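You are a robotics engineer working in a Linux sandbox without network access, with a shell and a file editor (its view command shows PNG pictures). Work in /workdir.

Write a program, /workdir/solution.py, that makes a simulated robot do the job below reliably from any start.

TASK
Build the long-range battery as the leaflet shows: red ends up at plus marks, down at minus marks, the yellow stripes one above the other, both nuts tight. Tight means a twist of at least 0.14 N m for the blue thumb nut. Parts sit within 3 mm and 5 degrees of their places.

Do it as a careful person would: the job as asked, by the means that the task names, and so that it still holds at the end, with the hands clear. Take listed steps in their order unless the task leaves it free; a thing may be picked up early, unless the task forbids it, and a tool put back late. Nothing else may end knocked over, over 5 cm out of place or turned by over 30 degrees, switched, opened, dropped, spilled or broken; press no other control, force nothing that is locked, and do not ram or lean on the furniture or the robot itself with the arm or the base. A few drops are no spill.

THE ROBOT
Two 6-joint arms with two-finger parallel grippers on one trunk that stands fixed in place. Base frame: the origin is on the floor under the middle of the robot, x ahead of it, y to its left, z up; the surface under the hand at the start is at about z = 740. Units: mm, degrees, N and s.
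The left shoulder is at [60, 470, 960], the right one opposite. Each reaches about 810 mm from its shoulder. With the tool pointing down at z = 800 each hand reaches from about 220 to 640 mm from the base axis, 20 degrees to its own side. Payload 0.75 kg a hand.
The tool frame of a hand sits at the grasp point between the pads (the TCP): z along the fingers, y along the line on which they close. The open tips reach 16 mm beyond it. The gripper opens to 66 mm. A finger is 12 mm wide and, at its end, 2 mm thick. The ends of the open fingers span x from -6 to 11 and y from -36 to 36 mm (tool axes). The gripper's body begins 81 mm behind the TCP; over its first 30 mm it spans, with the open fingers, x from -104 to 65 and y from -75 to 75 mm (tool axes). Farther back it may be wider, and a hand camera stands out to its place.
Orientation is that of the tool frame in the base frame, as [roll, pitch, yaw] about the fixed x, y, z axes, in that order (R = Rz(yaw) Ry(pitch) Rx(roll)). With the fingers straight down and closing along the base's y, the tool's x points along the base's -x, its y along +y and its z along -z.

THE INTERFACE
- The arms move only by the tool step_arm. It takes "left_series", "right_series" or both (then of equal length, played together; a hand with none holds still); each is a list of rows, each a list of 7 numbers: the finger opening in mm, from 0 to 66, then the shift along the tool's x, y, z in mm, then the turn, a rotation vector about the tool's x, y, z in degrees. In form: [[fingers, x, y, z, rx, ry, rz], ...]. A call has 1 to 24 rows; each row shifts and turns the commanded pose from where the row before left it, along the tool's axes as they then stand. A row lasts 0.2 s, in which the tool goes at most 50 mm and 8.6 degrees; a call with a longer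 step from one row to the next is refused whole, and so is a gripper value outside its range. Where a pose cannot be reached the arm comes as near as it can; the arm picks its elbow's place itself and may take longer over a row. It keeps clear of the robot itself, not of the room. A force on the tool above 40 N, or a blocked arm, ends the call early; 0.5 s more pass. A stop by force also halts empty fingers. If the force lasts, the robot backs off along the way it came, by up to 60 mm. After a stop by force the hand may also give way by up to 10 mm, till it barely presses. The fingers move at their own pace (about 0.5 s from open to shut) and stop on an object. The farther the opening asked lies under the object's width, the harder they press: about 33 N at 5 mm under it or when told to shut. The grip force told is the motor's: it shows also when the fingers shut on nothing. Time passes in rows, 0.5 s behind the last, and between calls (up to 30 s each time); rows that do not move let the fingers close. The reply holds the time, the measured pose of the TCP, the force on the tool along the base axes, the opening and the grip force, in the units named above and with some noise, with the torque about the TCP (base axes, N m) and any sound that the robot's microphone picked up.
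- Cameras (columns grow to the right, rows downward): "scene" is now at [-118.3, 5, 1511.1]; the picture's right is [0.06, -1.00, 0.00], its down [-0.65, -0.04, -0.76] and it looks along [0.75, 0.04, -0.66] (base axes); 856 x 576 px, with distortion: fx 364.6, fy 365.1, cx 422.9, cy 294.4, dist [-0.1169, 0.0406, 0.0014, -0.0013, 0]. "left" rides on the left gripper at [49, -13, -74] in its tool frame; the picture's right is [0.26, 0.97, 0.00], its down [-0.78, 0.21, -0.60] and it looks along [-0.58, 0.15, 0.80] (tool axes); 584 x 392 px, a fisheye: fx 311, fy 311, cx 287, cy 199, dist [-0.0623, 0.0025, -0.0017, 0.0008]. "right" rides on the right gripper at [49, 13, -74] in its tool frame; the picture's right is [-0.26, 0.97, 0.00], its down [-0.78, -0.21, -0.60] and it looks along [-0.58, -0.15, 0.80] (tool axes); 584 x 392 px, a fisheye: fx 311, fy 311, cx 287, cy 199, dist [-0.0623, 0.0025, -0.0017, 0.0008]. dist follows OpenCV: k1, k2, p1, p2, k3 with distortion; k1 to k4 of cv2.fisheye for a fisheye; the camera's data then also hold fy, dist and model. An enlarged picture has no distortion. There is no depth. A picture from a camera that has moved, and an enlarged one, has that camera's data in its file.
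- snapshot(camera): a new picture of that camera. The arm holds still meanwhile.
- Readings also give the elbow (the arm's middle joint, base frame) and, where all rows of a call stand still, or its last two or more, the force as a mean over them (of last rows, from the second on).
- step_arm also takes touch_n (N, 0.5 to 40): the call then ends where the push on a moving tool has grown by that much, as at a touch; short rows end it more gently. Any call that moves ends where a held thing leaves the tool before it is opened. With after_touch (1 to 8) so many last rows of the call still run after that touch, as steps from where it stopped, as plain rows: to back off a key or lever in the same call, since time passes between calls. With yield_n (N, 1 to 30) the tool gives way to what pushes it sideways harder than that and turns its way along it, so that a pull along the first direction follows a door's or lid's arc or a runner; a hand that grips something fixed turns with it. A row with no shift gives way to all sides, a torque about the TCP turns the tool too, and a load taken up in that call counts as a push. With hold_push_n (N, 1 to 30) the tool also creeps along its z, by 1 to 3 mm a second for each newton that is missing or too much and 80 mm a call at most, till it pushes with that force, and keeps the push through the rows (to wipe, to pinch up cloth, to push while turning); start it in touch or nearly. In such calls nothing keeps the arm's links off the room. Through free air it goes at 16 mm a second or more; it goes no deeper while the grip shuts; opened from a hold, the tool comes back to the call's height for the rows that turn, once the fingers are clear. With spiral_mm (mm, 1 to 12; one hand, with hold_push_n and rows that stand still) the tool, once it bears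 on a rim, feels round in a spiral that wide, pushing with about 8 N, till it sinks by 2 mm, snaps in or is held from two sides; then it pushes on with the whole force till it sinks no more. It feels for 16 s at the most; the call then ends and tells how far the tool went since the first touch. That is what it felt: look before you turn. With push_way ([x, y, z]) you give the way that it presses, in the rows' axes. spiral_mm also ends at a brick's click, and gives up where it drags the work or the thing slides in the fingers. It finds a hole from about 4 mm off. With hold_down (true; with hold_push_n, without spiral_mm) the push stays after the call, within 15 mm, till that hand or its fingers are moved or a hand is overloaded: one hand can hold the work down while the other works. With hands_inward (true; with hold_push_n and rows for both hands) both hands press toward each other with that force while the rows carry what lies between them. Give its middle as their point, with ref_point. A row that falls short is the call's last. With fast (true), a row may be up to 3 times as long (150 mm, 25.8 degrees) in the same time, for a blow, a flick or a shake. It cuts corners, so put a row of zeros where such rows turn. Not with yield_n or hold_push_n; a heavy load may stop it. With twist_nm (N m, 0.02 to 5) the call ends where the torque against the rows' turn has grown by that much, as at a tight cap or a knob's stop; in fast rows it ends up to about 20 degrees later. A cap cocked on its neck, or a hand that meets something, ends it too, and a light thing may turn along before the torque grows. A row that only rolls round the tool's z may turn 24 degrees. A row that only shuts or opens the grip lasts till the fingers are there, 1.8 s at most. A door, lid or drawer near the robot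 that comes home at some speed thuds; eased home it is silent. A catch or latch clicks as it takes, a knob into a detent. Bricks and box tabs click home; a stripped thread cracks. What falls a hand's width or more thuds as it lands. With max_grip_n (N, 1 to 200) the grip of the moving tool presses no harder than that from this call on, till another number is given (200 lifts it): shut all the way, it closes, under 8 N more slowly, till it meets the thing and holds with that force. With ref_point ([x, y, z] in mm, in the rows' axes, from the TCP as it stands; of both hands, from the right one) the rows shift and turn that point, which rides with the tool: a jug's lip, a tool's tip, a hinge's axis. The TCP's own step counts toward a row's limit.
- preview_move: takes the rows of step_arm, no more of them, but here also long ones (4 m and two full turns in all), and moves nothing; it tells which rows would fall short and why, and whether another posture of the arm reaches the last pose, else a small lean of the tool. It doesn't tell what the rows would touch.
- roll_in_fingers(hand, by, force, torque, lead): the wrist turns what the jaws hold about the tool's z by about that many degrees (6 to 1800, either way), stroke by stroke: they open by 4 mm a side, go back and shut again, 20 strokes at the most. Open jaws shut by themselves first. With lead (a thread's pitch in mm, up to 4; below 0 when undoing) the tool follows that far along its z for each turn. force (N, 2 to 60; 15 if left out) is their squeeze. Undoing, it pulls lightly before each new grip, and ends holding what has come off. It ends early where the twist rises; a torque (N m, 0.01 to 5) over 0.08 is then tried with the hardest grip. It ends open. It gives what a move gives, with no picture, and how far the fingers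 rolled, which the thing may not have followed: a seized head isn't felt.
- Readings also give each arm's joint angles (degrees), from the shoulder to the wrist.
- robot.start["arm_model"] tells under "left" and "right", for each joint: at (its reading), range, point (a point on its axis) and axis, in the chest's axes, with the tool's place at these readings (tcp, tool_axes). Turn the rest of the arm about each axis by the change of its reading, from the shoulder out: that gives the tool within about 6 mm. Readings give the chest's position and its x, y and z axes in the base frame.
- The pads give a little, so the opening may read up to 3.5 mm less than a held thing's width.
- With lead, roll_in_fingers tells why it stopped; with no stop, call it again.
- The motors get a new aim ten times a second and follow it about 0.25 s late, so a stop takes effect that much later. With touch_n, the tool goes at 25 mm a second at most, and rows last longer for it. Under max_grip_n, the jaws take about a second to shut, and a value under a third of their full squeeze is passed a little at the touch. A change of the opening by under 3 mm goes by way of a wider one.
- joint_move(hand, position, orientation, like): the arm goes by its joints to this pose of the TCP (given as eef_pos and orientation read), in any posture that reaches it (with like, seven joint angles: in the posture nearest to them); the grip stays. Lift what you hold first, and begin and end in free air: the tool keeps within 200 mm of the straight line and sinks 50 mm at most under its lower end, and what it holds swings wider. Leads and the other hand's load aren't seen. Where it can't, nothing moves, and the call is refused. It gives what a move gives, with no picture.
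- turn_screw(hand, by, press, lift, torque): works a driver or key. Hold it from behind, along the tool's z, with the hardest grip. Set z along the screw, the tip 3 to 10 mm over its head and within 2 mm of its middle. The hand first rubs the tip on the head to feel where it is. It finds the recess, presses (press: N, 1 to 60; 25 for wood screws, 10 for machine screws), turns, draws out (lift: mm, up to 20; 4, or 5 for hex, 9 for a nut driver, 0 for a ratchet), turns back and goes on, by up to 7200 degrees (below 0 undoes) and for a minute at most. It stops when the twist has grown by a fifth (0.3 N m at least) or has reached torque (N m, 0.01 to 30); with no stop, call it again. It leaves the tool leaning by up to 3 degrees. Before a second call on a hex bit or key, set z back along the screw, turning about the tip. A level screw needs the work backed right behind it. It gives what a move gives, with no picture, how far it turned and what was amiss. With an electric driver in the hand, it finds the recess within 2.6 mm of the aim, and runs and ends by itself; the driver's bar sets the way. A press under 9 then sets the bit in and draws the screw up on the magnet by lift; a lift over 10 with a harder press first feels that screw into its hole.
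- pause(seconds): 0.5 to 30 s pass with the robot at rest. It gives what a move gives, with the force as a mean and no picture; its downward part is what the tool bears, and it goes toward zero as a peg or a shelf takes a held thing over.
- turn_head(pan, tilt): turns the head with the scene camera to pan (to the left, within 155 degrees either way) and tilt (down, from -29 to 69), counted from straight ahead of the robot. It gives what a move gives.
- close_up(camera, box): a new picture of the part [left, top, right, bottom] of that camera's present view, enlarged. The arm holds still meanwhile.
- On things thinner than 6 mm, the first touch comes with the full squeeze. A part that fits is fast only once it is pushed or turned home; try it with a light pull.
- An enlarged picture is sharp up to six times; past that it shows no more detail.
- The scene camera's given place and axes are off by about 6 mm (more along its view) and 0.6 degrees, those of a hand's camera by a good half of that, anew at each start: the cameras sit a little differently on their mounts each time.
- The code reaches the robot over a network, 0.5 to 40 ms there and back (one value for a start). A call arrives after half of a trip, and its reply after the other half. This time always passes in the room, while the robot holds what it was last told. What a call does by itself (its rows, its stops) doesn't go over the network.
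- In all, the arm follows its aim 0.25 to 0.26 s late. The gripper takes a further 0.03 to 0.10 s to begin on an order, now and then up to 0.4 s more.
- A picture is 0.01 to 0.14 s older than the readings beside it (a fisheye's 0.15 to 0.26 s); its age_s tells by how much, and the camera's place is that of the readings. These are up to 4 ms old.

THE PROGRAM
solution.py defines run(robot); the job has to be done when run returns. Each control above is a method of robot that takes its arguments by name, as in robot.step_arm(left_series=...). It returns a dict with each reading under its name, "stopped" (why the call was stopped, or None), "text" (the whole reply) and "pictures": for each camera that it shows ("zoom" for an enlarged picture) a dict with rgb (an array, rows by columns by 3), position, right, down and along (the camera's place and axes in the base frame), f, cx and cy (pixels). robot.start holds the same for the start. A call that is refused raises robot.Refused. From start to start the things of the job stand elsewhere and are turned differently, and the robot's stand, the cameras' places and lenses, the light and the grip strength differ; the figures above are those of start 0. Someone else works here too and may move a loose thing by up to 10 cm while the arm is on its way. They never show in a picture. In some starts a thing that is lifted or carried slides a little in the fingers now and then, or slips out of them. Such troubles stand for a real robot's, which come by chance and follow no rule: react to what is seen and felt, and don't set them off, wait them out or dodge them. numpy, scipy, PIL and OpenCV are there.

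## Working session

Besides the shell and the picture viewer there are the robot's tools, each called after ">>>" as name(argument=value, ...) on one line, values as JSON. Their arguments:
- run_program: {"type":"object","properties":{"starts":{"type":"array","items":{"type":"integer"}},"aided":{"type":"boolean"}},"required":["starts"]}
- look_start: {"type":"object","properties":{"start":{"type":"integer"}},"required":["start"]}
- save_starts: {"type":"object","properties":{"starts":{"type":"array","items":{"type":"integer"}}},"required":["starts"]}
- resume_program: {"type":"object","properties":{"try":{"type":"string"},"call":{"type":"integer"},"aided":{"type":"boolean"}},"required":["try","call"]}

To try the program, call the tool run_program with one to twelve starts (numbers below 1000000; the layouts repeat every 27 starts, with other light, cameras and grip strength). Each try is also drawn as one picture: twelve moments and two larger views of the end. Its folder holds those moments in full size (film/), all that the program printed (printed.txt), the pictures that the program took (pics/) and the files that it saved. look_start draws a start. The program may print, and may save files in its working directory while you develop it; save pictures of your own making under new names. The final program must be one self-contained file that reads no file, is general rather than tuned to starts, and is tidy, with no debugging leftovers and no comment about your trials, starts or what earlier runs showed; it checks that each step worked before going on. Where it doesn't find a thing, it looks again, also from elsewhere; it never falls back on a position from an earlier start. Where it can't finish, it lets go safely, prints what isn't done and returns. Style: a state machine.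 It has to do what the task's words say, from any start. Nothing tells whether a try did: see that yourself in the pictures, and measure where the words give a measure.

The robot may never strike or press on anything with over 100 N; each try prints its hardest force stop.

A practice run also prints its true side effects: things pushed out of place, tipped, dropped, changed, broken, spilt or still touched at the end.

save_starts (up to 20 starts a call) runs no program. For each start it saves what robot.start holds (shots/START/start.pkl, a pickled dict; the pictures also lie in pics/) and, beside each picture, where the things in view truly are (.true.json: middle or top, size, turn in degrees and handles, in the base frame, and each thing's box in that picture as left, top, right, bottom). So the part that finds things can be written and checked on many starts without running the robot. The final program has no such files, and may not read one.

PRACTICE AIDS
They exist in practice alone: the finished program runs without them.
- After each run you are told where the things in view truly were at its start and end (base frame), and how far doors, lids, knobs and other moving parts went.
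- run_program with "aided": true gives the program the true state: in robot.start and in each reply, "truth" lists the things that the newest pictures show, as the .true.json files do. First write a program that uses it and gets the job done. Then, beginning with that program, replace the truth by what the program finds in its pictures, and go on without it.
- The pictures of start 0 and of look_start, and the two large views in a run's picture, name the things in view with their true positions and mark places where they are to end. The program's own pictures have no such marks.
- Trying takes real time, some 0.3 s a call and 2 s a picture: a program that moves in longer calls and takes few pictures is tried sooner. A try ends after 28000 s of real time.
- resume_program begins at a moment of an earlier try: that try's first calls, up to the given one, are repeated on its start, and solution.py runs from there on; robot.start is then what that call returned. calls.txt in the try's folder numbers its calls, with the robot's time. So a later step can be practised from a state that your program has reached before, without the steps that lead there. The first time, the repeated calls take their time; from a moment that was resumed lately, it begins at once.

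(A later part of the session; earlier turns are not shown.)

```bash
cd /workdir; cat src/g_job.py
```

```text
# ---------------------------------------------------------------- the job

HALVES = [box((200, 780), (10, 630), (TABLE,)), box((200, 780), (-480, 130), (TABLE,))]
SPIN_GRIP, FIRM_GRIP = (0.6, 0, 16.5), (2.7, 0, 16.5)     # on the wrist's axis; nearer the middle of the pads
NUT_GRIP_HEIGHT = 85.5
STROKE_END, FIRM_STROKE = 160.0, 98.0       # in a longer stroke a firm grip would squeeze the nut out
FIRM_ANGLES = (-145, -15)   # from the holder's middle to the tool's x: the pads stand across the battery's pull
RUN_DOWN_TURN = 2050.0      # to just over the lid; one nut alone, run further, would tip it
SEATED_TWIST, SNUG_TWIST, ASKED_TWIST, TIGHT_TWIST = 0.04, 0.12, 0.14, 0.17
PROOF = 0.11                # the sum of readings beyond TIGHT_TWIST that noise does not reach
DRAGGED = 14.0              # only a tight nut drags the battery round so far in one stroke
SLIPPING_TURN = 730.0       # far more than a seated nut can follow
STRAINED = 32.0             # the cost beyond which no hand steadies the battery
LOOKOUTS = [level(x, y, TABLE + 240) for x in (330, 530) for y in (-280, -20, 240, 480)]
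PATIENCE, MOST_STATES = 12, 500


def building_order(plus):
    """The leaflet's steps: each sort of part with its places in the holder."""
    return [(RED_UP, [level(*socket, SOCKET_FLOOR) for socket in SOCKETS if socket in plus]),
            (RED_DOWN, [level(*socket, SOCKET_FLOOR) for socket in SOCKETS if socket not in plus]),
            (LID, [level(0, 0, CELL_TOP)]), (NUT, [level(*stud, LID_TOP) for stud in STUDS])]


class Job:
    """The state machine: each state is a method that returns the next one."""

    def __init__(self, robot):
        self.link = Link(robot)
        self.arms = [Arm(self.link, side) for side in ("left", "right")]
        self.arm = self.arms[0]             # the one at work
        self.helper = None                  # the one that steadies the battery
        self.order = building_order([socket for socket in SOCKETS if mark(socket).tone == RED])
        self.lens = self.ground = None
        self.holder = self.approved = None  # its pose; the pose at which it was judged well placed
        self.frame = None                   # its pose as the working hand sees it
        self.stood = None                   # its pose when the hand came to the present nut
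        self.loose, self.built = [], []     # things on the table; things in the holder's frame
        self.move = self.held = None        # the present carry; the load's pose in the tool frame
        self.over_place = False             # a part that leaves the fingers now may be in its place
        self.missed = []                    # where a part was looked for in vain
        self.screwing = []                  # the states still to come for the nuts, each with its nut
        self.turned = {}                    # for each nut: degrees run down
        self.trim = np.zeros(6)             # what the joint commands need to centre the fingers on a nut
        self.stroke = -STROKE_END           # the last joint's angle where a stroke begins
        self.slipped = 0.0                  # degrees turned against the present nut since it met its seat
        self.setbacks = 0                   # troubles since the last success

    def run(self):
        state = self.prepare
        for count in itertools.count():
            if self.setbacks >= PATIENCE or count >= MOST_STATES:
                state = self.give_up
            try:
                state = state()
            except (Trouble, ValueError) as trouble:
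                print(f"{state.__name__}: {trouble}")
                self.setbacks += 1
                state = None if state == self.give_up else self.recover
            if state is None:
                return

    # ------------------------------------------------------------ what is known

    def steps(self):
        """The steps that remain, with the places that are still empty."""
        steps = [(kind, [place for place in places if not any(thing.pose is place for thing in self.built)])
                 for kind, places in self.order]
        return [(kind, places) for kind, places in steps if places]

    def things(self):
        """All that stands on the table."""
        if self.holder is None or self.held is not None and self.move.kind is HOLDER:
            return self.loose
        return self.loose + [Thing(HOLDER, self.holder)] + [thing.within(self.holder) for thing in self.built]

    def surplus(self, kind):
        """How many more parts of a sort lie about than are still needed."""
        return sum(thing.kind is kind for thing in self.loose) - len(dict(self.steps()).get(kind, ()))

    def top(self):
        return LID_TOP if any(thing.kind is LID for thing in self.built) else HOLDER_TOP

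    def assembly(self):
        """The shape of the holder with what is built into it."""
        shape = list(HOLDER.shape)
        for index, thing in enumerate(self.built):
            rise, slack = 0.0, 0.4
            if thing.kind is NUT:
                rise, slack = max(RUN_DOWN_TURN - self.turned.get(thing, 0), 0) * THREAD_PITCH / 360, 0.8
            shape += moved(thing.shape(slack, f"part {index}"), level(0, 0, rise - 0.3))
        return shape

    def planner(self, *arms):
        return Planner(arms or self.arms, self.ground, 3.0 * self.setbacks)

    def nearest_arm(self, place):
        return min(self.arms, key=lambda arm: gap(pose(arm.shoulder), place))

    # ------------------------------------------------------------ going and looking

    def go_over(self, arm, tool, least):
        """Takes the hand, high enough for all on the way, to at least so far above that pose."""
        start, width, margin = arm.tool, 90.0, 32.0
        body = np.vstack([part.points for part in fingers(arm.opening) + HAND_BODY])
        if self.held is not None and arm is self.arm:
            load = apply(self.held, self.move.kind.cloud)
            body, width = np.vstack([body, load]), max(width, norm(load[:, :2], axis=1).max() + 40)
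            margin += 28 if self.move.kind is HOLDER else 6     # a load makes the arm sag
        route = [start, tool]
        if max(start[0, 3], tool[0, 3]) > 560 and gap(start, tool) > 150:
            near, far = sorted(route, key=lambda end: end[0, 3])
            rotation = arm.true(0.65 * arm.solve(far) + 0.35 * arm.solve(near))[:3, :3]
            route.insert(1, pose((0.65 * far[0, 3] + 0.35 * near[0, 3], far[1, 3], tool[2, 3]), rotation))
        track = np.vstack([np.linspace(a[:2, 3], b[:2, 3], 20) for a, b in zip(route, route[1:])])
        cloud = np.vstack([(0, 0, TABLE)] + [thing.cloud() for thing in self.things()])
        beside = norm(cloud[:, None, :2] - track, axis=2).min(1) < width
        hang = max(-(body @ end[2, :3]).min() for end in route)
        z = max(cloud[beside, 2].max(initial=TABLE) + margin + hang, tool[2, 3] + least)
        route = [raised(end, max(z - end[2, 3], 0)) for end in route]
        if route[0][2, 3] > start[2, 3] + 5:
            arm.move(route[0])
        arm.move(*route[1:])
        arm.jump(arm.within_reach(route[-1]))

    def park(self, arm):
        side = np.sign(arm.shoulder[1])
        parking = pose((300, 500 * side, 990), downward(7 * side))
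        if gap(arm.tool, parking) > 40:
            if self.holder is None:
                arm.jump(parking)
            else:
                self.go_over(arm, raised(parking, -70), 70)

    def park_both(self):
        self.park(self.arm)
        if self.helper is not None:
            helper, self.helper = self.helper, None
            helper.move(helper.tool @ DRAWN_BACK, step=10)
        for arm in self.arms:
            self.park(arm)

    def scene_view(self, points):
        pixels = self.lens.pixels(apply(inv(self.lens.frame), points))
        half = (np.ptp(pixels, axis=0) / self.lens.size).max() * self.lens.size / 2
        centre = np.clip((pixels.min(0) + pixels.max(0)) / 2, half, self.lens.size - half)
        return self.link.close_up("scene", np.r_[centre - half, centre + half])

    def closer_looks(self):
        """Surveys by the hands' cameras, of one part of the table after another."""
        for place in sorted(LOOKOUTS, key=lambda place: gap(place, self.move.source) if self.move else 0):
            arm = self.nearest_arm(place)
            tool = arm.within_reach(pose(place[:3, 3], downward(arm.heading(place))))
            arm.jump(tool)
            view = arm.picture(apply(tool, box((-170, 30), (-200, 200), (240,))), 220)
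            self.park(arm)
            yield Survey([view])

    def sight(self, kind, guess, search):
        """Where the hand's camera sees a part that is about to be taken."""
        margin = box((-search, search), (-search, search), (0,))
        view = self.arm.picture((apply(guess, kind.cloud[::7])[:, None] + margin).reshape(-1, 3))
        spread = (1, 1, 0.1, 8, 8, 2) if kind.round else (2, 2, 3, 8, 8, 3)
        if 45 < tilt_of(guess) < 135:
            spread = (6, 1, 0.1, 2, 8, 8)
        screens = [part for thing in self.things() if gap(thing.pose, guess) < 120 for part in thing.shape()]
        wider = np.maximum(spread, (3, 3, 0, 6, 6, 6))      # far from the holder, the arm's errors are less known
        match, freer = (self.arm.locate(view, kind.shape, [guess], each, search, screens) for each in (spread, wider))
        if freer.quality() > max(match.quality() + 0.12, 0.65):
            match = freer
        if match.quality() < (0.65 if kind.round and not self.setbacks else 0.45):
            raise Trouble(f"the {kind.name} is not where it was")
        return match.found

    def sight_load(self):
        """Looks at how the part sits in the fingers."""
        arm, kind = self.arm, self.move.kind
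        view = arm.picture(apply(arm.tool @ self.held, kind.cloud))
        pivot = pose((3, 0, 9))
        guesses = [raised(arm.tool @ pivot @ pose(rotation=turn((0, angle, 0))) @ inv(pivot) @ self.held, -drop)
                   for drop in (0, 6, 12) for angle in (0, -7, 7)]
        match = arm.locate(view, kind.shape, guesses, (3, 3, 0.1 if kind.round else 2, 2.5, 2.5, 2.5), 6)
        if match.quality() > 0.35:
            self.held = inv(arm.tool) @ match.found

    def sight_holder(self, search, least=0.4, guesses=()):
        """Corrects `frame`, from afar with a search or from near by."""
        arm, (a, b) = self.arm, (63 + search, 40 + search)
        view = arm.picture(apply(self.frame, box((-a, a), (-b, b), (self.top(),))))
        if search > 10:
            guesses = [*guesses, *(self.frame @ level(0, 0, 0, yaw) for yaw in (-6, 6))]
        screens = [] if self.held is None else moved(self.move.kind.shape, arm.tool @ self.held)
        spread = (1, 1, 2, 6, 6, 3) if search > 10 else (0.4, 0.4, 1, 3, 3, 1.5)
        match = arm.locate(view, self.assembly(), [self.frame, *guesses], spread, search, screens)
        if match.quality() < least:
            raise Trouble("the holder is not where it was")
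        if match.quality() > 0.35:
            self.frame = match.found
        return match

    def stand_off(self):
        """Takes the hand to where its camera shows the whole top of the battery."""
        self.frame = self.holder
        middle = apply(self.holder, (0, 0, LID_TOP))
        self.go_over(self.arm, self.planner().viewpoint(self.arm, self.things(), middle, 100, 0, -30), 0)

    def find_on_top(self, kind):
        """Tells whether the lid or a nut lies loose on the battery, and notes it as a loose part."""
        if kind is LID:
            guesses = [level(0, 0, LID_TOP, yaw) for yaw in range(-40, 41, 10)]
        elif kind is NUT:
            postures = [np.eye(4)] + [level(0, 0, 0, yaw) @ NUT.lying() for yaw in range(0, 180, 30)]
            guesses = [level(x, 0, LID_TOP) @ posture for x in (-60, 0, 60) for posture in postures]
        else:
            return False
        self.stand_off()
        view = self.arm.picture(apply(self.holder, box((-90, 90), (-70, 70), (LID_TOP,))))
        screens = moved(self.assembly(), raised(self.holder, -3))
        matches = [self.arm.locate(view, kind.shape, [self.holder @ guess], (5, 5, 5, 6, 6, 6), 40, screens)
                   for guess in guesses]
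        seated = [self.holder @ thing.pose for thing in self.built if thing.kind is kind]
        matches = [match for match in matches if match.quality() >= 0.6 and len(match.good) >= 30
                   and all(gap(match.found, place) > 20 for place in seated)]
        if matches:
            self.loose, self.missed = self.loose + [Thing(kind, max(matches, key=Match.merit).found)], []
        return bool(matches)

    # ------------------------------------------------------------ states: getting ready

    def prepare(self):
        for arm in self.arms:
            self.park(arm)
            arm.find_camera()
        self.link.call("turn_head", pan=6, tilt=52)
        self.lens = Lens(self.link.call("snapshot", camera="scene")["pictures"]["scene"])
        return self.survey

    def survey(self):
        self.park_both()
        survey = Survey([self.scene_view(half) for half in HALVES])
        for look in itertools.chain([survey], self.closer_looks()):
            holder = look.holder(self.assembly(), self.holder)
            if holder is not None:
                break
        else:
            raise Trouble("the holder is not to be seen")
        self.holder, self.loose = holder, survey.loose_things(holder, self.assembly())
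        for kind in (RED_UP, RED_DOWN):
            if self.surplus(kind) < 0:
                self.loose += survey.strays(kind, holder, self.assembly(), self.loose)
        self.ground = Ground(survey, [thing for thing in self.things() if thing.kind is not NUT], self.ground)
        self.loose = [thing for thing in self.loose if self.ground.bears(thing)]
        if self.surplus(RED_DOWN) < 0 < self.surplus(RED_UP):       # a cell has landed on its other end
            cell = next(thing for thing in self.loose if thing.kind is RED_UP)
            cell.kind, cell.pose = RED_DOWN, cell.pose @ FLIP
        return self.choose

    def search(self):
        """Looks from above for a part that the scene camera does not show as it truly lies."""
        kind = self.steps()[0][0]
        self.park_both()
        for look in self.closer_looks():
            found = look.loose_things(self.holder, self.assembly())
            found += look.strays(kind, self.holder, self.assembly(), found) if kind.round else []
            parts = [thing for thing in found if thing.kind is kind and self.ground.bears(thing)]
            if parts:
                part = max(parts, key=lambda part: look.fit(kind.shape, part.pose).quality())
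                self.loose = [thing for thing in self.loose if thing.kind is not kind] + [part]
                self.missed = [place for place in self.missed if gap(place, part.pose) > 15]
                return self.choose
        self.missed = []
        if not self.find_on_top(kind):
< truncated lines 275-324 >
... = [self.holder @ level(0, 0, z, angle) for z in (0, -16, 16) for angle in (0, -4, 4)]
                match = arm.locate(view, self.assembly(), guesses, (4, 4, 4, 10, 10, 10), 55)
            if match.quality() < 0.5:
                raise Trouble("the holder is not where it was")
            sightings.append((arm.joints, arm.mount @ match.pose))
            arm.calibrate(sightings, self.holder)
            marks = view.pixels(apply(match.pose, [mark_place(socket) for socket in SOCKETS]))
            redness = redness + view.colours(marks[None])[0] @ TONES[RED]
        if not self.built:
            self.order = building_order([SOCKETS[index] for index in np.argsort(redness)[3:]])
        arm.calibrated_at = self.holder
        self.park(arm)
        return self.choose

    # ------------------------------------------------------------ states: carrying

    def fetch(self):
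        arm, move, kind = self.arm, self.move, self.move.kind
        arm.opening = kind.openings[0]
        self.go_over(arm, move.source @ move.grasp, 100)
        self.missed.append(move.source)
        self.loose = [thing for thing in self.loose if thing.kind is not kind or gap(thing.pose, move.source) > 5]
        if kind is HOLDER:
            self.frame = move.source
            source = self.sight_holder(30).found
        else:
            source = self.sight(kind, move.source, 30)
        arm.move(raised(source @ move.grasp, 35), step=15)
        source = self.sight_holder(10).found if kind is HOLDER else self.sight(kind, source, 12)
        arm.move(source @ move.grasp, step=6)
        if norm((arm.tool - source @ move.grasp)[:3, 3]) > 5:
            raise Trouble(f"the fingers did not get round the {kind.name}")
        if not kind.widths[0] < arm.grip(0) < kind.widths[1]:
            raise Trouble(f"the fingers did not close on the {kind.name}")
        self.held = inv(arm.tool) @ source
        self.missed.pop()
        arm.lift(28, step=7, free=False)
        return self.carry

    def carry(self):
        move = self.move
        tool = move.target @ inv(self.held)
        if move.kind is LID and move.place is not None:
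            tool = pose(-50 * tool[:3, 0] * (1, 1, 0)) @ tool
        self.go_over(self.arm, tool, 30)
        self.sight_load()
        return self.set_down if move.place is None else self.insert

    def set_down(self):
        arm, tool = self.arm, self.move.target @ inv(self.held)
        arm.move(raised(tool, 15), step=15)
        arm.move(raised(tool, -3), step=4, free=False)
        if (arm.tool @ self.held)[2, 3] > self.move.target[2, 3] + 12:
            raise Trouble(f"something lies under the {self.move.kind.name}")
        self.let_go()
        if self.move.kind is HOLDER:
            self.holder = self.move.target
        else:
            self.loose.append(Thing(self.move.kind, self.move.target))
        return self.survey

    def let_go(self):
        self.arm.lift(0.5, free=False)
        self.held = None
        self.arm.grip(self.move.kind.openings[1])
        self.arm.lift(40, step=10)

    def insert(self):
        arm, kind, place = self.arm, self.move.kind, self.move.place
        local = inv(self.holder) @ self.move.target

        def tool(z):
            return self.frame @ raised(local, z - local[2, 3]) @ inv(self.held)

        def height():
            return (inv(self.frame) @ arm.tool @ self.held)[2, 3]

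        self.frame = self.holder
        self.sight_holder(25)
        self.over_place = True
        if kind.rim < CELL_TOP:
            arm.move(tool(CELL_TOP + 10), step=15)
            self.sight_holder(8)
        arm.move(tool(kind.rim + 18), step=8)
        for _ in range(4):
            arm.follow([arm.solve(tool(kind.rim)) - (0, lead, 0, 0, 0, 0) for lead in (1.0, 0.7)])
            for _ in range(3):
                self.sight_holder(0, 0.0 if kind is LID else 0.4)
                if arm.aim(self.held[:3, 3], apply(self.frame, (*place[:2, 3], kind.rim))) < 1:
                    break
            if arm.dip(self.held[:3, 3], apply(self.frame, (*place[:2, 3], kind.rim - 6))[2]) < 4:
                break
            arm.lift(10, free=False)
            self.sight_load()
        else:
            raise Trouble(f"the {kind.name} does not go in")
        if kind is not NUT:
            arm.move(tool(kind.seat - 4), step=4, free=False)
        if abs(height() - kind.seat) > 3:
            raise Trouble(f"the {kind.name} rests {height() - kind.seat:.0f} mm off its seat")
        if kind is NUT:
            return self.start_nut
        self.let_go()
        return self.review

    def review(self):
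        """Makes sure that a part which has left the fingers is in its place."""
        part, self.over_place = Thing(self.move.kind, self.move.place), False
        self.built.append(part)
        if self.sight_holder(6, 0.0).quality(f"part {len(self.built) - 1}") < 0.45:
            self.built.pop()
            self.setbacks += 1
            print(f"the {part.kind.name} is not in its place")
            return self.choose if self.find_on_top(part.kind) else self.survey
        self.note_built(part)
        return self.survey

    def note_built(self, part):
        print(f"{part.kind.name} built in")
        self.setbacks = 0
        if part.kind is NUT:
            self.screwing = [(self.run_down, part)]
            for other in self.turned:
                self.screwing += [(self.tighten, nut) for nut in (part, other)]
            self.turned[part] = 0.0

    # ------------------------------------------------------------ states: the nuts

    def start_nut(self):
        nut = Thing(NUT, self.move.place)
        self.held, self.over_place, self.trim = None, False, np.zeros(6)
        self.built.append(nut)
        self.note_built(nut)
        self.turned[nut] = STROKE_END - self.arm.joints[5]
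        self.arm.spin(STROKE_END, 14)
        return self.run_down

    def turned_along(self, since):
        """How far the battery has turned the way of tightening."""
        return yaw_of(inv(self.frame) @ since)

    def lay_stroke(self):
        """Sets where the next stroke begins.  A firm grip lies off the wrist's axis, so that its stroke
        shifts the battery: at the first of FIRM_ANGLES along with the nut's turn, at the second back."""
        state, nut = self.screwing[0]
        self.stroke = -STROKE_END
        if state == self.tighten:
            place = self.frame @ nut.pose
            x, y = (self.frame - place)[:2, 3]
            starts = np.arange(-STROKE_END, STROKE_END - FIRM_STROKE, 2)
            angles = self.arm.heading(place) + 180 - starts - FIRM_STROKE / 2 - np.degrees(np.arctan2(y, x))
            dislike = (90, 0) if self.turned_along(self.stood) > 10 else (0, 30)
            self.stroke = starts[(np.abs(wrap(angles[:, None] - FIRM_ANGLES)) + dislike).min(1).argmin()]

    def over_nut(self):
        """The point of the pads that takes the nut, and the tool's pose at the start of a stroke."""
        state, nut = self.screwing[0]
        pad = FIRM_GRIP if state == self.tighten else SPIN_GRIP
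        point = apply(self.frame, (*nut.pose[:2, 3], NUT_GRIP_HEIGHT))
        rotation = swing(UP, self.frame[:3, 2]) @ downward(self.arm.heading(pose(point)) - self.stroke)
        return pad, pose(point - rotation @ pad, rotation)

    def nut_miss(self):
        """From the point of the pads that takes the nut to the nut."""
        pad, tool = self.over_nut()
        return apply(tool, pad) - apply(self.arm.tool, pad)

    def steady(self):
        """Where there is room, puts one hand in the way of the battery, lest it turn along with the nut."""
        self.park_both()
        state, nut = self.screwing[0]
        move = self.planner().steadying(self.loose, self.holder, nut.pose)
        if state != self.tighten or move.cost > STRAINED or self.setbacks > 1:
            self.arm = self.nearest_arm(self.holder @ nut.pose)
            return self.reach_nut
        helper, turner = sorted(self.arms, key=lambda arm: arm is not move.arm)
        self.arm = turner if turner.calibrated_at is None else helper
        if self.arm.calibrated_at is None:
            return self.calibrate
        self.frame, helper.opening = self.holder, CHOCK_OPENING
        self.go_over(helper, self.frame @ move.grasp @ DRAWN_BACK, 60)
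        self.sight_holder(25)
        helper.move(self.frame @ move.grasp @ DRAWN_BACK, step=15)
        self.sight_holder(8, 0.0)
        helper.move(self.frame @ move.grasp, step=6)
        self.helper, self.arm = helper, turner
        return self.reach_nut

    def reach_nut(self):
        arm = self.arm
        if arm.calibrated_at is None:
            return self.calibrate
        self.frame = self.stood = self.holder
        self.trim, arm.opening = np.zeros(6), 34
        self.lay_stroke()
        if arm.solve(self.over_nut()[1])[2] < JOINT_LOW[2]:
            raise Trouble("the nut is out of reach")
        self.go_over(arm, self.over_nut()[1], 35)
        arm.feel_friction()
        self.sight_holder(25)
        arm.move(self.over_nut()[1], step=7)
        return self.screwing[0][0]

    def follow_holder(self):
        """Sees where the holder is, which may have turned along with the nut."""
        axis = self.screwing[0][1].pose
        guesses = [self.frame @ axis @ level(0, 0, 0, -yaw) @ inv(axis) for yaw in (7, 14, 21, 28)]
        if self.sight_holder(4, 0.0, guesses).quality() < 0.6:
            self.sight_holder(25, 0.4, guesses)
        self.holder = level(*self.frame[:2, 3], TABLE, yaw_of(self.frame))

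    def release_nut(self):
        if self.arm.opening < 34:
            self.arm.grip(34)

    def regrip(self):
        """Centres the fingers on the nut by the camera and takes it for a new stroke."""
        arm = self.arm
        self.release_nut()
        self.lay_stroke()
        for attempt in range(7):
            joints = np.r_[arm.solve(self.over_nut()[1])[:5], arm.command[5]]
            arm.play([arm.balance(joints) * (1, 1, 1, 1, 1, 0) + self.trim + (0, 0, 0, 0, 0, joints[5])])
            if attempt:
                arm.spin(self.stroke + 40)      # the shaking lets the other joints settle
            arm.spin(self.stroke)
            self.follow_holder()
            miss = self.nut_miss()
            if norm(miss[:2]) < 1.8 + 0.15 * attempt and -2.5 < miss[2] < 3.5:
                break
            self.trim[:3] += 0.6 * np.linalg.solve(arm.jacobian(arm.joints, SPIN_GRIP)[:, :3], miss)
        else:
            raise Trouble("the fingers do not settle round the nut")
        if not NUT.widths[0] < arm.grip(0) < NUT.widths[1]:
            raise Trouble("the fingers did not close on the nut")

    def leave_nut(self):
        self.screwing, self.setbacks, self.slipped = self.screwing[1:], 0, 0.0
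        self.release_nut()
        self.arm.lift(35, step=10)
        return self.survey

    def run_down(self):
        nut = self.screwing[0][1]
        while (rest := RUN_DOWN_TURN - self.turned[nut]) > 40:
            self.regrip()
            free = self.arm.spin(min(rest - STROKE_END, STROKE_END), 14, twist_nm=SNUG_TWIST)
            self.turned[nut] += self.arm.joints[5] + STROKE_END
            if not free and self.turned[nut] > RUN_DOWN_TURN - 500:
                break
        print(f"nut run down by {self.turned[nut]:.0f} degrees")
        return self.leave_nut()

    def tighten(self):
        """Turns a nut in steps till its twist reads high, till it drags the battery round, or till
        the fingers have long slipped on it.  A weak grip bites better in long, brisk steps."""
        arm, twists, surplus, tight = self.arm, [], 0.0, False
        while not tight:
            if len(twists) > 100:
                raise Trouble("the nut does not get tight")
            self.regrip()
            start, step = self.frame, np.interp(arm.read("finger_force"), (26, 32), (46, 16))
            while not tight and arm.command[5] + step < self.stroke + FIRM_STROKE:
                twists.append(arm.twist(step))
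                if arm.read("grip_width") < NUT.widths[0]:
                    raise Trouble("the nut has left the fingers")
                surplus = max(surplus + twists[-1] - TIGHT_TWIST, 0)
                if (lately := np.mean(twists[-3:])) > SEATED_TWIST:
                    self.slipped += step * ramp(lately, SEATED_TWIST, ASKED_TWIST)
                    self.follow_holder()
                dragged = self.turned_along(start) > DRAGGED and twists[-1] > SNUG_TWIST
                dragged = dragged or self.turned_along(self.stood) > 3 * DRAGGED
                tight = surplus > PROOF or dragged or self.slipped > SLIPPING_TURN
                if norm(self.nut_miss()[:2]) > 3:
                    break
        print(f"nut tightened with up to {max(twists):.2f} N m")
        return self.leave_nut()

    # ------------------------------------------------------------ states: the end

    def inspect(self):
        self.stand_off()
        match = self.sight_holder(25)
        self.park(self.arm)
        amiss = [thing.kind.name for index, thing in enumerate(self.built)
                 if thing.kind in (LID, NUT) and match.quality(f"part {index}") < 0.5]
        print(f"not seen in its seat: {', '.join(amiss)}" if amiss else "the battery is built")
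        return None

    def recover(self):
        """Frees the hand, or keeps what it still holds, and takes it up."""
        arm, move, width = self.arm, self.move, self.arm.read("grip_width")
        if self.held is not None and not move.kind.widths[0] < width < move.kind.widths[1]:
            self.held = None
        if self.held is None and arm.opening < 5:
            arm.grip(np.clip(width + 12, 26, 66))
        arm.lift(np.clip(920 - arm.tool[2, 3], 1, 60), step=10, free=False)
        if self.held is None and self.over_place:
            return self.review
        self.over_place = False
        if self.held is not None and move.kind is HOLDER:
            move.source, move.target = move.target, move.source
            return self.carry
        return self.survey if self.lens else self.prepare

    def give_up(self):
        """Tells what is left to do, stands a load on the table and takes the hands away."""
        left = [f"building a {kind.name} in" for kind, places in self.steps() for _ in places]
        print("not done:", ", ".join(left + ["tightening the nuts"] * bool(left or self.screwing)) or "the last look")
        self.recover()
        if self.held is not None:
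            if self.move.kind is not HOLDER:
                load = Thing(self.move.kind, self.arm.tool @ self.held)
                self.move = self.planner(self.arm).onward(self.things(), load, self.held, [], self.holder)
            self.carry()
            try:
                self.set_down()
            except Trouble:     # the load rests on something already
                self.let_go()
        self.park_both()
        return None


def run(robot):
    Job(robot).run()
```

```bash
cd /workdir; cat src/d_scene.py
```

```text
# ---------------------------------------------------------------- the map of the bench

GRID_STEP = 2.0
GRID = np.stack(np.meshgrid(np.arange(170, 800, GRID_STEP), np.arange(-500, 680, GRID_STEP), indexing="ij"), -1)
SMALL, LARGE = (0.1, 0.1, 0.1, 5, 5, 0.1), (0.1, 0.1, 3, 7, 7, 8)      # how far a first guess may be off


def ramp(value, start, end):
    return np.clip((value - start) / (end - start), 0, 1)


def gap(a, b):
    """Level distance between two poses."""
    return norm(a[:2, 3] - b[:2, 3])


def outside(holder, points):
    return (np.abs(apply(inv(holder), points)[..., :2]) > (63, 40)).any(-1)


def grid_index(points):
    return np.rint((np.asarray(points)[..., :2] - GRID[0, 0]) / GRID_STEP).astype(np.int32)


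def value_at(image, points):
    index = grid_index(points).clip(0, np.array(image.shape) - 1)
    return image[index[..., 0], index[..., 1]]


def colour_maps(view):
    """How much each pixel looks like the table, or like one of the parts' colours."""
    def basis(pixels):
        u, v = np.moveaxis(pixels / 400 - 1, -1, 0)
        return np.stack([u ** 0, u, v, u * u, u * v, v * v], -1)

    logs = np.log(view.rgb + 4)
    pixels = view.pixels(apply(inv(view.frame), box(range(270, 670, 8), range(-420, 570, 8), (TABLE,))))
    pixels = pixels[view.inside(pixels)]
    samples = view.colours(pixels[None], logs)[0]
    plain = norm(samples - np.median(samples, 0), axis=1) < 0.4
    for _ in range(4):
        fit = np.linalg.lstsq(basis(pixels[plain]), samples[plain], rcond=None)[0]
        plain = norm(samples - basis(pixels) @ fit, axis=1) < 0.2
    table = basis(np.stack(np.meshgrid(*map(np.arange, view.size)), -1)) @ fit
    relative = (logs - table.clip(samples[plain].min(0), samples[plain].max(0))).astype(np.float32)
    light, red, blue = relative.mean(2), relative[..., 0] - relative[..., 1], relative[..., 2] - relative[..., 1]
    hue, relief = np.hypot(red, blue), light - cv2.GaussianBlur(light, (0, 0), 3)
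    return {"table": ramp(light, -0.6, -0.4) * ramp(hue, 0.22, 0.12) * ramp(relief, -0.1, -0.04),
            "dark": ramp(light, -0.45, -0.7) * ramp(hue, 0.4, 0.25),
            "red": ramp(red, 0.35, 0.7) * ramp(blue, -0.35, -0.2),
            "teal": ramp(red, -0.12, -0.3) * ramp(blue, 0.35, 0.2),
            "blue": ramp(blue, 0.25, 0.45) * ramp(red, -0.2, -0.4),
            "wood": ramp(blue, -0.14, -0.28) * ramp(red, 0.75, 0.55) * ramp(red, 0.02, 0.12)}


def patch(image, outer, inner=None, yaw=0.0):
    """Mean of a map over a disc (radius) or a rectangle (half sides), less an inner one."""
    reach = int(norm(np.atleast_1d(outer)) / GRID_STEP) + 1
    steps = np.arange(-reach, reach + 1) * GRID_STEP
    points = np.stack(np.meshgrid(steps, steps, indexing="ij"), -1) @ turn((0, 0, yaw))[:2, :2]

    def within(size):
        return norm(points, axis=2) <= size if np.isscalar(size) else (np.abs(points) <= size).all(2)

    kernel = (within(outer) & ~(within(inner) if inner else np.False_)).astype(np.float32)
    return cv2.filter2D(image, -1, kernel / kernel.sum())


def peaks(scores, least, apart, count):
    """Places and yaws of the best scores; `scores` holds a map for each yaw."""
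    stack, found = np.array(list(scores.values())), []
    best, yaws = stack.max(0), np.array(list(scores))[stack.argmax(0)]
    while len(found) < count and best.max() > least:
        at = np.unravel_index(best.argmax(), best.shape)
        found.append(level(*GRID[at], TABLE, yaws[at]))
        best[norm(GRID - GRID[at], axis=2) < apart] = 0
    return found


class Survey:
    """Finds the things on the table: their colours propose places, their edges confirm them."""

    def __init__(self, views):
        self.views, self.maps = views, [colour_maps(view) for view in views]

    def layer(self, z, *colours):
        """These colours as they appear on the level plane z above the table."""
        total, weight = np.zeros(GRID.shape[:2], np.float32), np.full(GRID.shape[:2], 1e-3, np.float32)
        points = np.dstack([GRID, np.full(GRID.shape[:2], TABLE + z)])
        for view, maps in zip(self.views, self.maps):
            pixels = view.pixels(apply(inv(view.frame), points))
            seen = view.inside(pixels)
            total += seen * view.colours(pixels, np.minimum(sum(maps[name] for name in colours), 1))
            weight += seen
        return total / weight

    def facing(self, place):
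        """The view that shows a place most nearly in its middle."""
        return min(self.views, key=lambda view: np.abs(
            view.pixels(apply(inv(view.frame), place[:3, 3])) / view.size - 0.5).max())

    def fit(self, shape, guess, spread=SMALL, search=0, blockers=()):
        """The match of a shape near a guess; `found` is its pose, brought along the line of sight
        to the height of the guess."""
        view = self.facing(guess)
        back = inv(view.frame)

        def grounded(seen):
            ray = view.frame[:3, :3] @ seen[:3, 3]
            seen = view.frame @ seen
            return pose(ray * (guess[2, 3] - seen[2, 3]) / ray[2]) @ seen

        start = grounded(slid(view, shape, back @ guess, search, step=2)[0]) if search else guess
        match = Match(view, shape, back @ start, spread, 9, moved(blockers, back))
        match.found = grounded(match.pose)
        return match

    def confirm(self, shape, guesses, least, *options, **more):
        """The poses, best first, at which the shape fits with at least that quality."""
        matches = [self.fit(shape, guess, *options, **more) for guess in guesses]
        return [match.found for match in sorted(matches, key=Match.merit, reverse=True) if match.quality() >= least]

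    def plates(self, z, *colours):
        """Where something of the size of the holder or the lid shows, either way round."""
        inside, dark = self.layer(z, *colours), self.layer(z, "dark")
        scores = {yaw: patch(inside, (57, 34), yaw=yaw) - patch(dark, (80, 57), (68, 45), yaw)
                  for yaw in range(0, 180, 6)}
        return [at @ level(0, 0, 0, yaw) for at in peaks(scores, 0.45, 70, 4) for yaw in (0, 180)]

    def holder(self, shape, last):
        """The holder with all that is built into it, or None."""
        found = [] if last is None else self.confirm(shape, [last], 0.6, LARGE, 16)
        if not found and last is not None:
            found = self.confirm(shape, [last @ level(0, 0, 0, yaw) for yaw in range(-48, 49, 6)], 0.55, LARGE, 110)
        found = found or self.confirm(shape, self.plates(14, "dark", "red", "teal"), 0.45, LARGE, 40)
        return found[0] if found else None

    def loose_things(self, holder, assembly):
        """The racks and the parts that stand upright outside the holder."""
        wood, blue = self.layer(14, "wood"), self.layer(8, "blue")
        scores = {yaw: patch(wood, (66, 26), yaw=yaw) - patch(wood, (84, 44), (74, 34), yaw)
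                  for yaw in range(0, 180, 6)}
        racks = self.confirm(RACK.shape, peaks(scores, 0.35, 50, 2), 0.25, (0.1, 0.1, 3, 5, 5, 0.1))
        lids = [at for at in self.plates(6, "dark", "teal") if gap(at, holder) > 70]
        screens = moved(assembly, holder)
        things = [Thing(RACK, at) for at in racks]
        things += [Thing(LID, at) for at in self.confirm(LID.shape, lids, 0.55, LARGE, blockers=screens)[:1]]
        sleeve = patch(self.layer(30, "teal") + self.layer(50, "teal"), 7) / 2
        for hole in [rack @ level(x, 0, SOCKET_FLOOR) for rack in racks for x in RACK_HOLES]:
            if value_at(sleeve, hole[:3, 3]) > 0.6:
                found = self.confirm(RED_DOWN.shape, [hole], 0.4, blockers=moved(RACK.shape[:1], raised(hole, -5)))
                things += [Thing(RED_DOWN, at) for at in found]
        sleeve = patch(self.layer(5, "teal") + self.layer(25, "teal"), 7) / 2
        cap = patch(self.layer(68, "red"), 10, 5)
        cells = peaks({0: np.minimum(sleeve, cap) + sleeve * cap}, 0.6, 19, 12)
        nuts = peaks({0: patch(blue, 9) - 2 * patch(blue, 22, 16)}, 0.3, 18, 8)
        for kind, guesses, least in ((RED_UP, cells, 0.45), (NUT, nuts, 0.4)):
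            for at in self.confirm(kind.shape, guesses, least, blockers=screens):
                if outside(holder, at[:3, 3]) and all(gap(at, thing.pose) > 15 for thing in things):
                    things.append(Thing(kind, at))
        return things

    def strays(self, kind, holder, assembly, known):
        """Cells or nuts that lie on their side, and red-down cells that stand outside the racks."""
        screens, things = moved(assembly, holder), []
        if kind is NUT:
            scores, yaws = {0: patch(self.layer(10, "blue"), 6)}, range(0, 180, 15)
        else:
            body, yaws = self.layer(14, "teal", "red"), (0, 180)
            scores = {yaw: patch(body, (32, 8), yaw=yaw) - patch(body, (46, 22), (40, 16), yaw)
                      for yaw in range(0, 180, 4)}
        guesses = [at @ level(0, 0, 0, yaw) for at in peaks(scores, 0.5, 20, 4) for yaw in yaws]
        found = self.confirm(moved(kind.shape, kind.lying()), guesses, 0.55, (0.1, 0.1, 5, 5, 5, 2), blockers=screens)
        found = [at @ kind.lying() for at in found]
        if kind is RED_DOWN:
            sleeve = patch(self.layer(30, "teal") + self.layer(65, "teal"), 7) / 2
            guesses = peaks({0: sleeve * (1 + patch(self.layer(-8, "red"), 5))}, 1.2, 19, 3)
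            found += self.confirm(kind.shape, guesses, 0.55, blockers=screens)
        for at in found:
            axis = apply(at, box((0,), (0,), np.linspace(0, kind.cloud[:, 2].max(), 8)))
            apart = [norm(axis[:, :2] - thing.pose[:2, 3], axis=1).min() for thing in known + things]
            if outside(holder, axis).all() and min(apart, default=99) > 15:
                things.append(Thing(kind, at))
        return things


class Ground:
    """The table apart from the job's things: how far each place is from its edges and from
    other objects, and a slope over whatever stands at the back, the leaflet above all."""

    def __init__(self, survey, things, before):
        clutter = (survey.layer(0, "table") < 0.75).astype(np.uint8)
        self.clutter = clutter = clutter & before.clutter if before else clutter
        for thing in things:
            eye, points = survey.facing(thing.pose).frame[:3, 3], thing.cloud()
            shadow = eye + (points - eye) * (TABLE - eye[2]) / (points[:, 2:] - eye[2])
            outline = cv2.convexHull(grid_index(np.vstack([points, shadow]))[:, ::-1].copy())
            cv2.fillConvexPoly(clutter, outline, 0)
            cv2.polylines(clutter, [outline], True, 0, 9)
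        _, labels, sizes, _ = cv2.connectedComponentsWithStats(cv2.dilate(clutter, np.ones((3, 3))))
        large = (sizes[:, 2:4].max(1) * GRID_STEP > 70)[labels] & (labels > 0)
        self.room = GRID_STEP * cv2.distanceTransform((~large).astype(np.uint8), cv2.DIST_L2, 3)
        back = np.maximum.accumulate(large & (GRID[..., 0] > 560), axis=0).astype(np.uint8)
        self.depth = GRID_STEP * cv2.morphologyEx(back, cv2.MORPH_CLOSE, np.ones((1, 41))).cumsum(0)
        behind = ((self.depth > 0) & (self.depth < 90))[::4, ::8]
        self.backdrop = np.c_[GRID[::4, ::8][behind] - (15, 0), TABLE + 3.2 * self.depth[::4, ::8][behind]]

    def bears(self, thing):
        """False for what is merely drawn on the leaflet."""
        return value_at(self.depth, thing.pose[:3, 3]) < 20
```

```bash
cd /workdir; sed -n 270,328p src/g_job.py; cat t47.py; cat lib.py; cat x43.py
```

```text
                self.loose = [thing for thing in self.loose if thing.kind is not kind] + [part]
                self.missed = [place for place in self.missed if gap(place, part.pose) > 15]
                return self.choose
        self.missed = []
        if not self.find_on_top(kind):
            raise Trouble(f"no {kind.name} is to be seen")
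        return self.choose

    def choose(self):
        steps = self.steps()
        if self.held is not None:
            load = Thing(self.move.kind, self.arm.tool @ self.held)
            self.move = self.planner(self.arm).onward(self.things(), load, self.held, steps[0][1], self.holder)
            return self.carry
        if self.screwing:
            return self.steady
        if not steps:
            return self.inspect
        move, (kind, places) = None, steps[0]
        if kind is not NUT and (self.approved is None or gap(self.approved, self.holder) > 25):
            move = self.planner().work_spot(self.loose, self.holder, self.built, steps)
        if move is None:
            self.approved = self.holder
            parts = [thing for thing in self.loose
                     if thing.kind is kind and all(gap(place, thing.pose) > 15 for place in self.missed)]
            if not parts:
                return self.search
            move = self.planner().next_move(self.things(), parts, places, self.holder)
            if move.cost >= BARRED and tilt_of(move.source) > 45:
                move = cheapest([move] + self.planner().clearing(self.things(), self.loose, move.source))
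            if move.cost >= BARRED:
                self.missed.append(move.source)
                self.approved = None
                raise Trouble(f"there is no way to build the {kind.name} in")
        self.move, self.arm = move, move.arm
        if self.arm.calibrated_at is None or gap(self.arm.calibrated_at, self.holder) > 110:
            return self.calibrate
        return self.fetch

    def calibrate(self):
        """Learns the arm's errors from three looks at the holder."""
        arm, sightings, redness = self.arm, [], 0
        middle = apply(self.holder, (0, 0, self.top()))
        for distance, yaw, lean in ((150, 0, 0), (115, 40, -30), (115, -45, -25)):
            tool = self.planner().viewpoint(arm, self.things(), middle, distance, yaw, lean)
            if sightings:
                arm.move(raised(arm.tool, 25), raised(tool, 25), tool)
            else:
                self.go_over(arm, tool, 0)
                arm.move(tool)
            view = arm.picture(middle + box((-95, 95), (-95, 95), (0,)))
            if sightings:
                match = arm.locate(view, self.assembly(), [self.holder], (2.5, 2.5, 2.5, 6, 6, 6), 15)
            else:
                guesses = [self.holder @ level(0, 0, z, angle) for z in (0, -16, 16) for angle in (0, -4, 4)]
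                match = arm.locate(view, self.assembly(), guesses, (4, 4, 4, 10, 10, 10), 55)
            if match.quality() < 0.5:
                raise Trouble("the holder is not where it was")
            sightings.append((arm.joints, arm.mount @ match.pose))
from lib import *
import time
j=state(sorted(glob.glob('runs/051_start0/s*_choose.pkl'))[3])
sv=Survey([view('runs/054_start43/pics/222_zoom'),view('runs/054_start43/pics/223_zoom')])
j.built=[]
h=sv.holder(j.assembly(),None)
loose=sv.loose_things(h,j.assembly()); loose+=sv.strays(RED_UP,h,j.assembly(),loose)
j.holder=h; j.loose=loose
j.ground=Ground(sv,[t for t in j.things() if t.kind is not NUT],None)
part=[t for t in loose if t.kind is RED_UP and tilt_of(t.pose)>45][0]
P=j.planner(); t=time.time()
m=P.next_move(j.things(),[part],j.order[0][1][:1],h)
print(time.time()-t,m.cost,m.arm.side,m.arm.solve(m.source@m.grasp),m.arm.solve(m.target@m.grasp),'\n',m.source@m.grasp,'\n',m.target)
# share of yaws at which a lying part can be taken, over the table
for kind in (RED_UP,NUT):
  for depths in ((11.5,),(11.5,13.5)):
    print(kind.name,depths)
    for x in range(680,199,-40):
        row=''
        for y in range(600,-481,-60):
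            ok=0
            for yaw in range(0,360,40):
                at=level(x,y,TABLE,yaw)@kind.lying()
                c=min([P.options(kind,kind.grasps,at,[])[0].min()]+[P.options(kind,kind.crosswise(d)[14:28],at,[])[0].min() for d in depths])
                ok+=c<BARRED
            row+=' %d'%ok
        print(x,row)
import glob,json,pickle,sys,os
for f in sorted(glob.glob('/workdir/src/[a-y]_*.py')): exec(compile(open(f).read(),f,'exec'))
from mont import mont
np.set_printoptions(precision=2,suppress=True,linewidth=200)
def data(f):
    d=json.load(open(f+'.json')); d['rgb']=cv2.imread(f+'.png')[...,::-1].copy(); return d
def view(f): return View(data(f))
def overlay(ms,k=1):
    ms=ms if isinstance(ms,list) else [ms]
    im=np.ascontiguousarray((255*(ms[0].view.rgb[...,::-1].clip(0,255)/255.)**0.7).astype(np.uint8))
    for m in ms:
      if len(m.good):
        for p,g in zip(m.edges.pixels,m.good): cv2.circle(im,(int(p[0]+.5),int(p[1]+.5)),1,(0,255,0) if g else (0,0,255),-1)
    return im
def calibrate(views,Ts,make,p,free,spans=(4,3,3,3,3),spread=(3,3,3,10,10,10),groups=None,loose=1.0):
    """joint fit of shape parameters and poses; groups: views sharing a pose"""
    p=dict(p); groups=groups or list(range(len(views))); Ts=list(Ts); nf=len(free)
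    for span in spans:
        N=nf+6*len(Ts); H=np.zeros((N,N)); b=np.zeros(N); allr=[]
        H[:nf,:nf]+=np.eye(nf)*0.3
        for g in range(len(Ts)): H[nf+6*g:nf+6*g+6,nf+6*g:nf+6*g+6]+=np.diag(1/np.array(spread,float)**2)
        for vi,(v,g) in enumerate(zip(views,groups)):
            T=Ts[g]; sh=make(p,vi); e=Edges(v,sh,T,spacing=3); o,ex,st=e.profiles(v,span)
            pick=(st/(1+(o/(2*e.slack[:,None]*loose))**2)).argmax(1); ar=np.arange(len(e)); sure=st[ar,pick]; t=np.where(sure>0,ex[ar,pick],0)
            c=e.slack*loose*max(1,span/3); w=sure/(1+(t/c)**2)**2/c**2; allr+=list(np.abs(t[sure>.15]))
            J=np.zeros((len(e),N)); J[:,nf+6*g:nf+6*g+6]=e.jacobian
            from scipy.spatial import cKDTree
            for k,name in enumerate(free):
                sh2=make(dict(p,**{name:p[name]+0.02}),vi)
                for pi,(A,B) in enumerate(zip(sh,sh2)):
                    sel=e.part==pi
                    if not sel.any() or np.allclose(A.points,B.points): continue
                    n=len(A.points); ii,jj=np.triu_indices(n,1); P=e.points[sel]
                    a=A.points[ii]; d=A.points[jj]-a; L2=(d*d).sum(1)+1e-12
                    if n>40:
                        uv=v.pixels(apply(T,A.points)); od=cv2.convexHull(uv.astype(np.float32),returnPoints=False).ravel(); ii,jj=od,np.roll(od,-1); a=A.points[ii]; d=A.points[jj]-a; L2=(d*d).sum(1)+1e-12
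                    s=(((P[:,None]-a)*d).sum(2)/L2).clip(0,1); dist=norm(a+d*s[...,None]-P[:,None],axis=2)+1e-7*np.sqrt(L2); m=dist.argmin(1); s=s[np.arange(len(P)),m][:,None]
                    P2=B.points[ii[m]]*(1-s)+B.points[jj[m]]*s; P1=A.points[ii[m]]*(1-s)+A.points[jj[m]]*s
                    J[sel,k]=((v.pixels(apply(T,P2))-v.pixels(apply(T,P1)))*e.normals[sel]).sum(1)/0.02
            H+=J.T@(J*w[:,None]); b+=J.T@(w*t)
        x=np.linalg.solve(H,b)
        for k,name in enumerate(free): p[name]+=x[k]
        Ts=[T@pose(x[nf+6*g+3:nf+6*g+6],turn(x[nf+6*g:nf+6*g+3])) for g,T in enumerate(Ts)]
    print({k:round(float(v),2) for k,v in p.items()},'median res',round(float(np.median(allr)),3))
    return p,Ts
def state(f):
    class Job: pass
    job=Job()
    class U(pickle.Unpickler):
        def persistent_load(s,i):
            return {'k':lambda:[k for k in globals().values() if isinstance(k,Kind) and k.name==i[1]][0],'c':lambda:globals()[i[1]],'j':lambda:job,'m':lambda:i[1]}[i[0]]()
    d=U(open(f,'rb')).load(); job=globals()['Job'].__new__(globals()['Job']); job.__dict__.update(d); return job
def pics(run,camera=None):
    return [f[:-5] for f in sorted(glob.glob(f'/workdir/runs/{run}/pics/*_zoom.json'),key=lambda f:int(os.path.basename(f).split('_')[0]))]

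def run(robot):
    now = dict(robot.start)
    robot = _Log(robot)
    robot.start = pickle.load(open('/workdir/shots/43/start.pkl', 'rb'))
    job = Job(robot); _J[0] = job
    job.link.call('pause', seconds=.5)
    for arm in job.arms:
        arm.opening = arm.read('grip_width'); arm.command = arm.joints; arm.centre = arm.balance(arm.joints)
    job.prepare()
    sv = Survey([job.scene_view(half) for half in HALVES]); best = None
    for combo in itertools.combinations(job.order[0][1], 2):
        job.built = [Thing(RED_UP, place) for place in combo]
        h = sv.holder(job.assembly(), None)
        if h is None: continue
        q = sv.fit(job.assembly(), h).merit()
        if best is None or q > best[0]: best = (q, h, job.built)
    q, job.holder, job.built = best; job.approved = job.holder
    state = job.survey
    for _ in range(30):
        if len(job.built) == 3 or job.setbacks > 4: break
        try: state = state()
        except Trouble as t:
            print(state.__name__, t); job.setbacks += 1; state = job.recover
```

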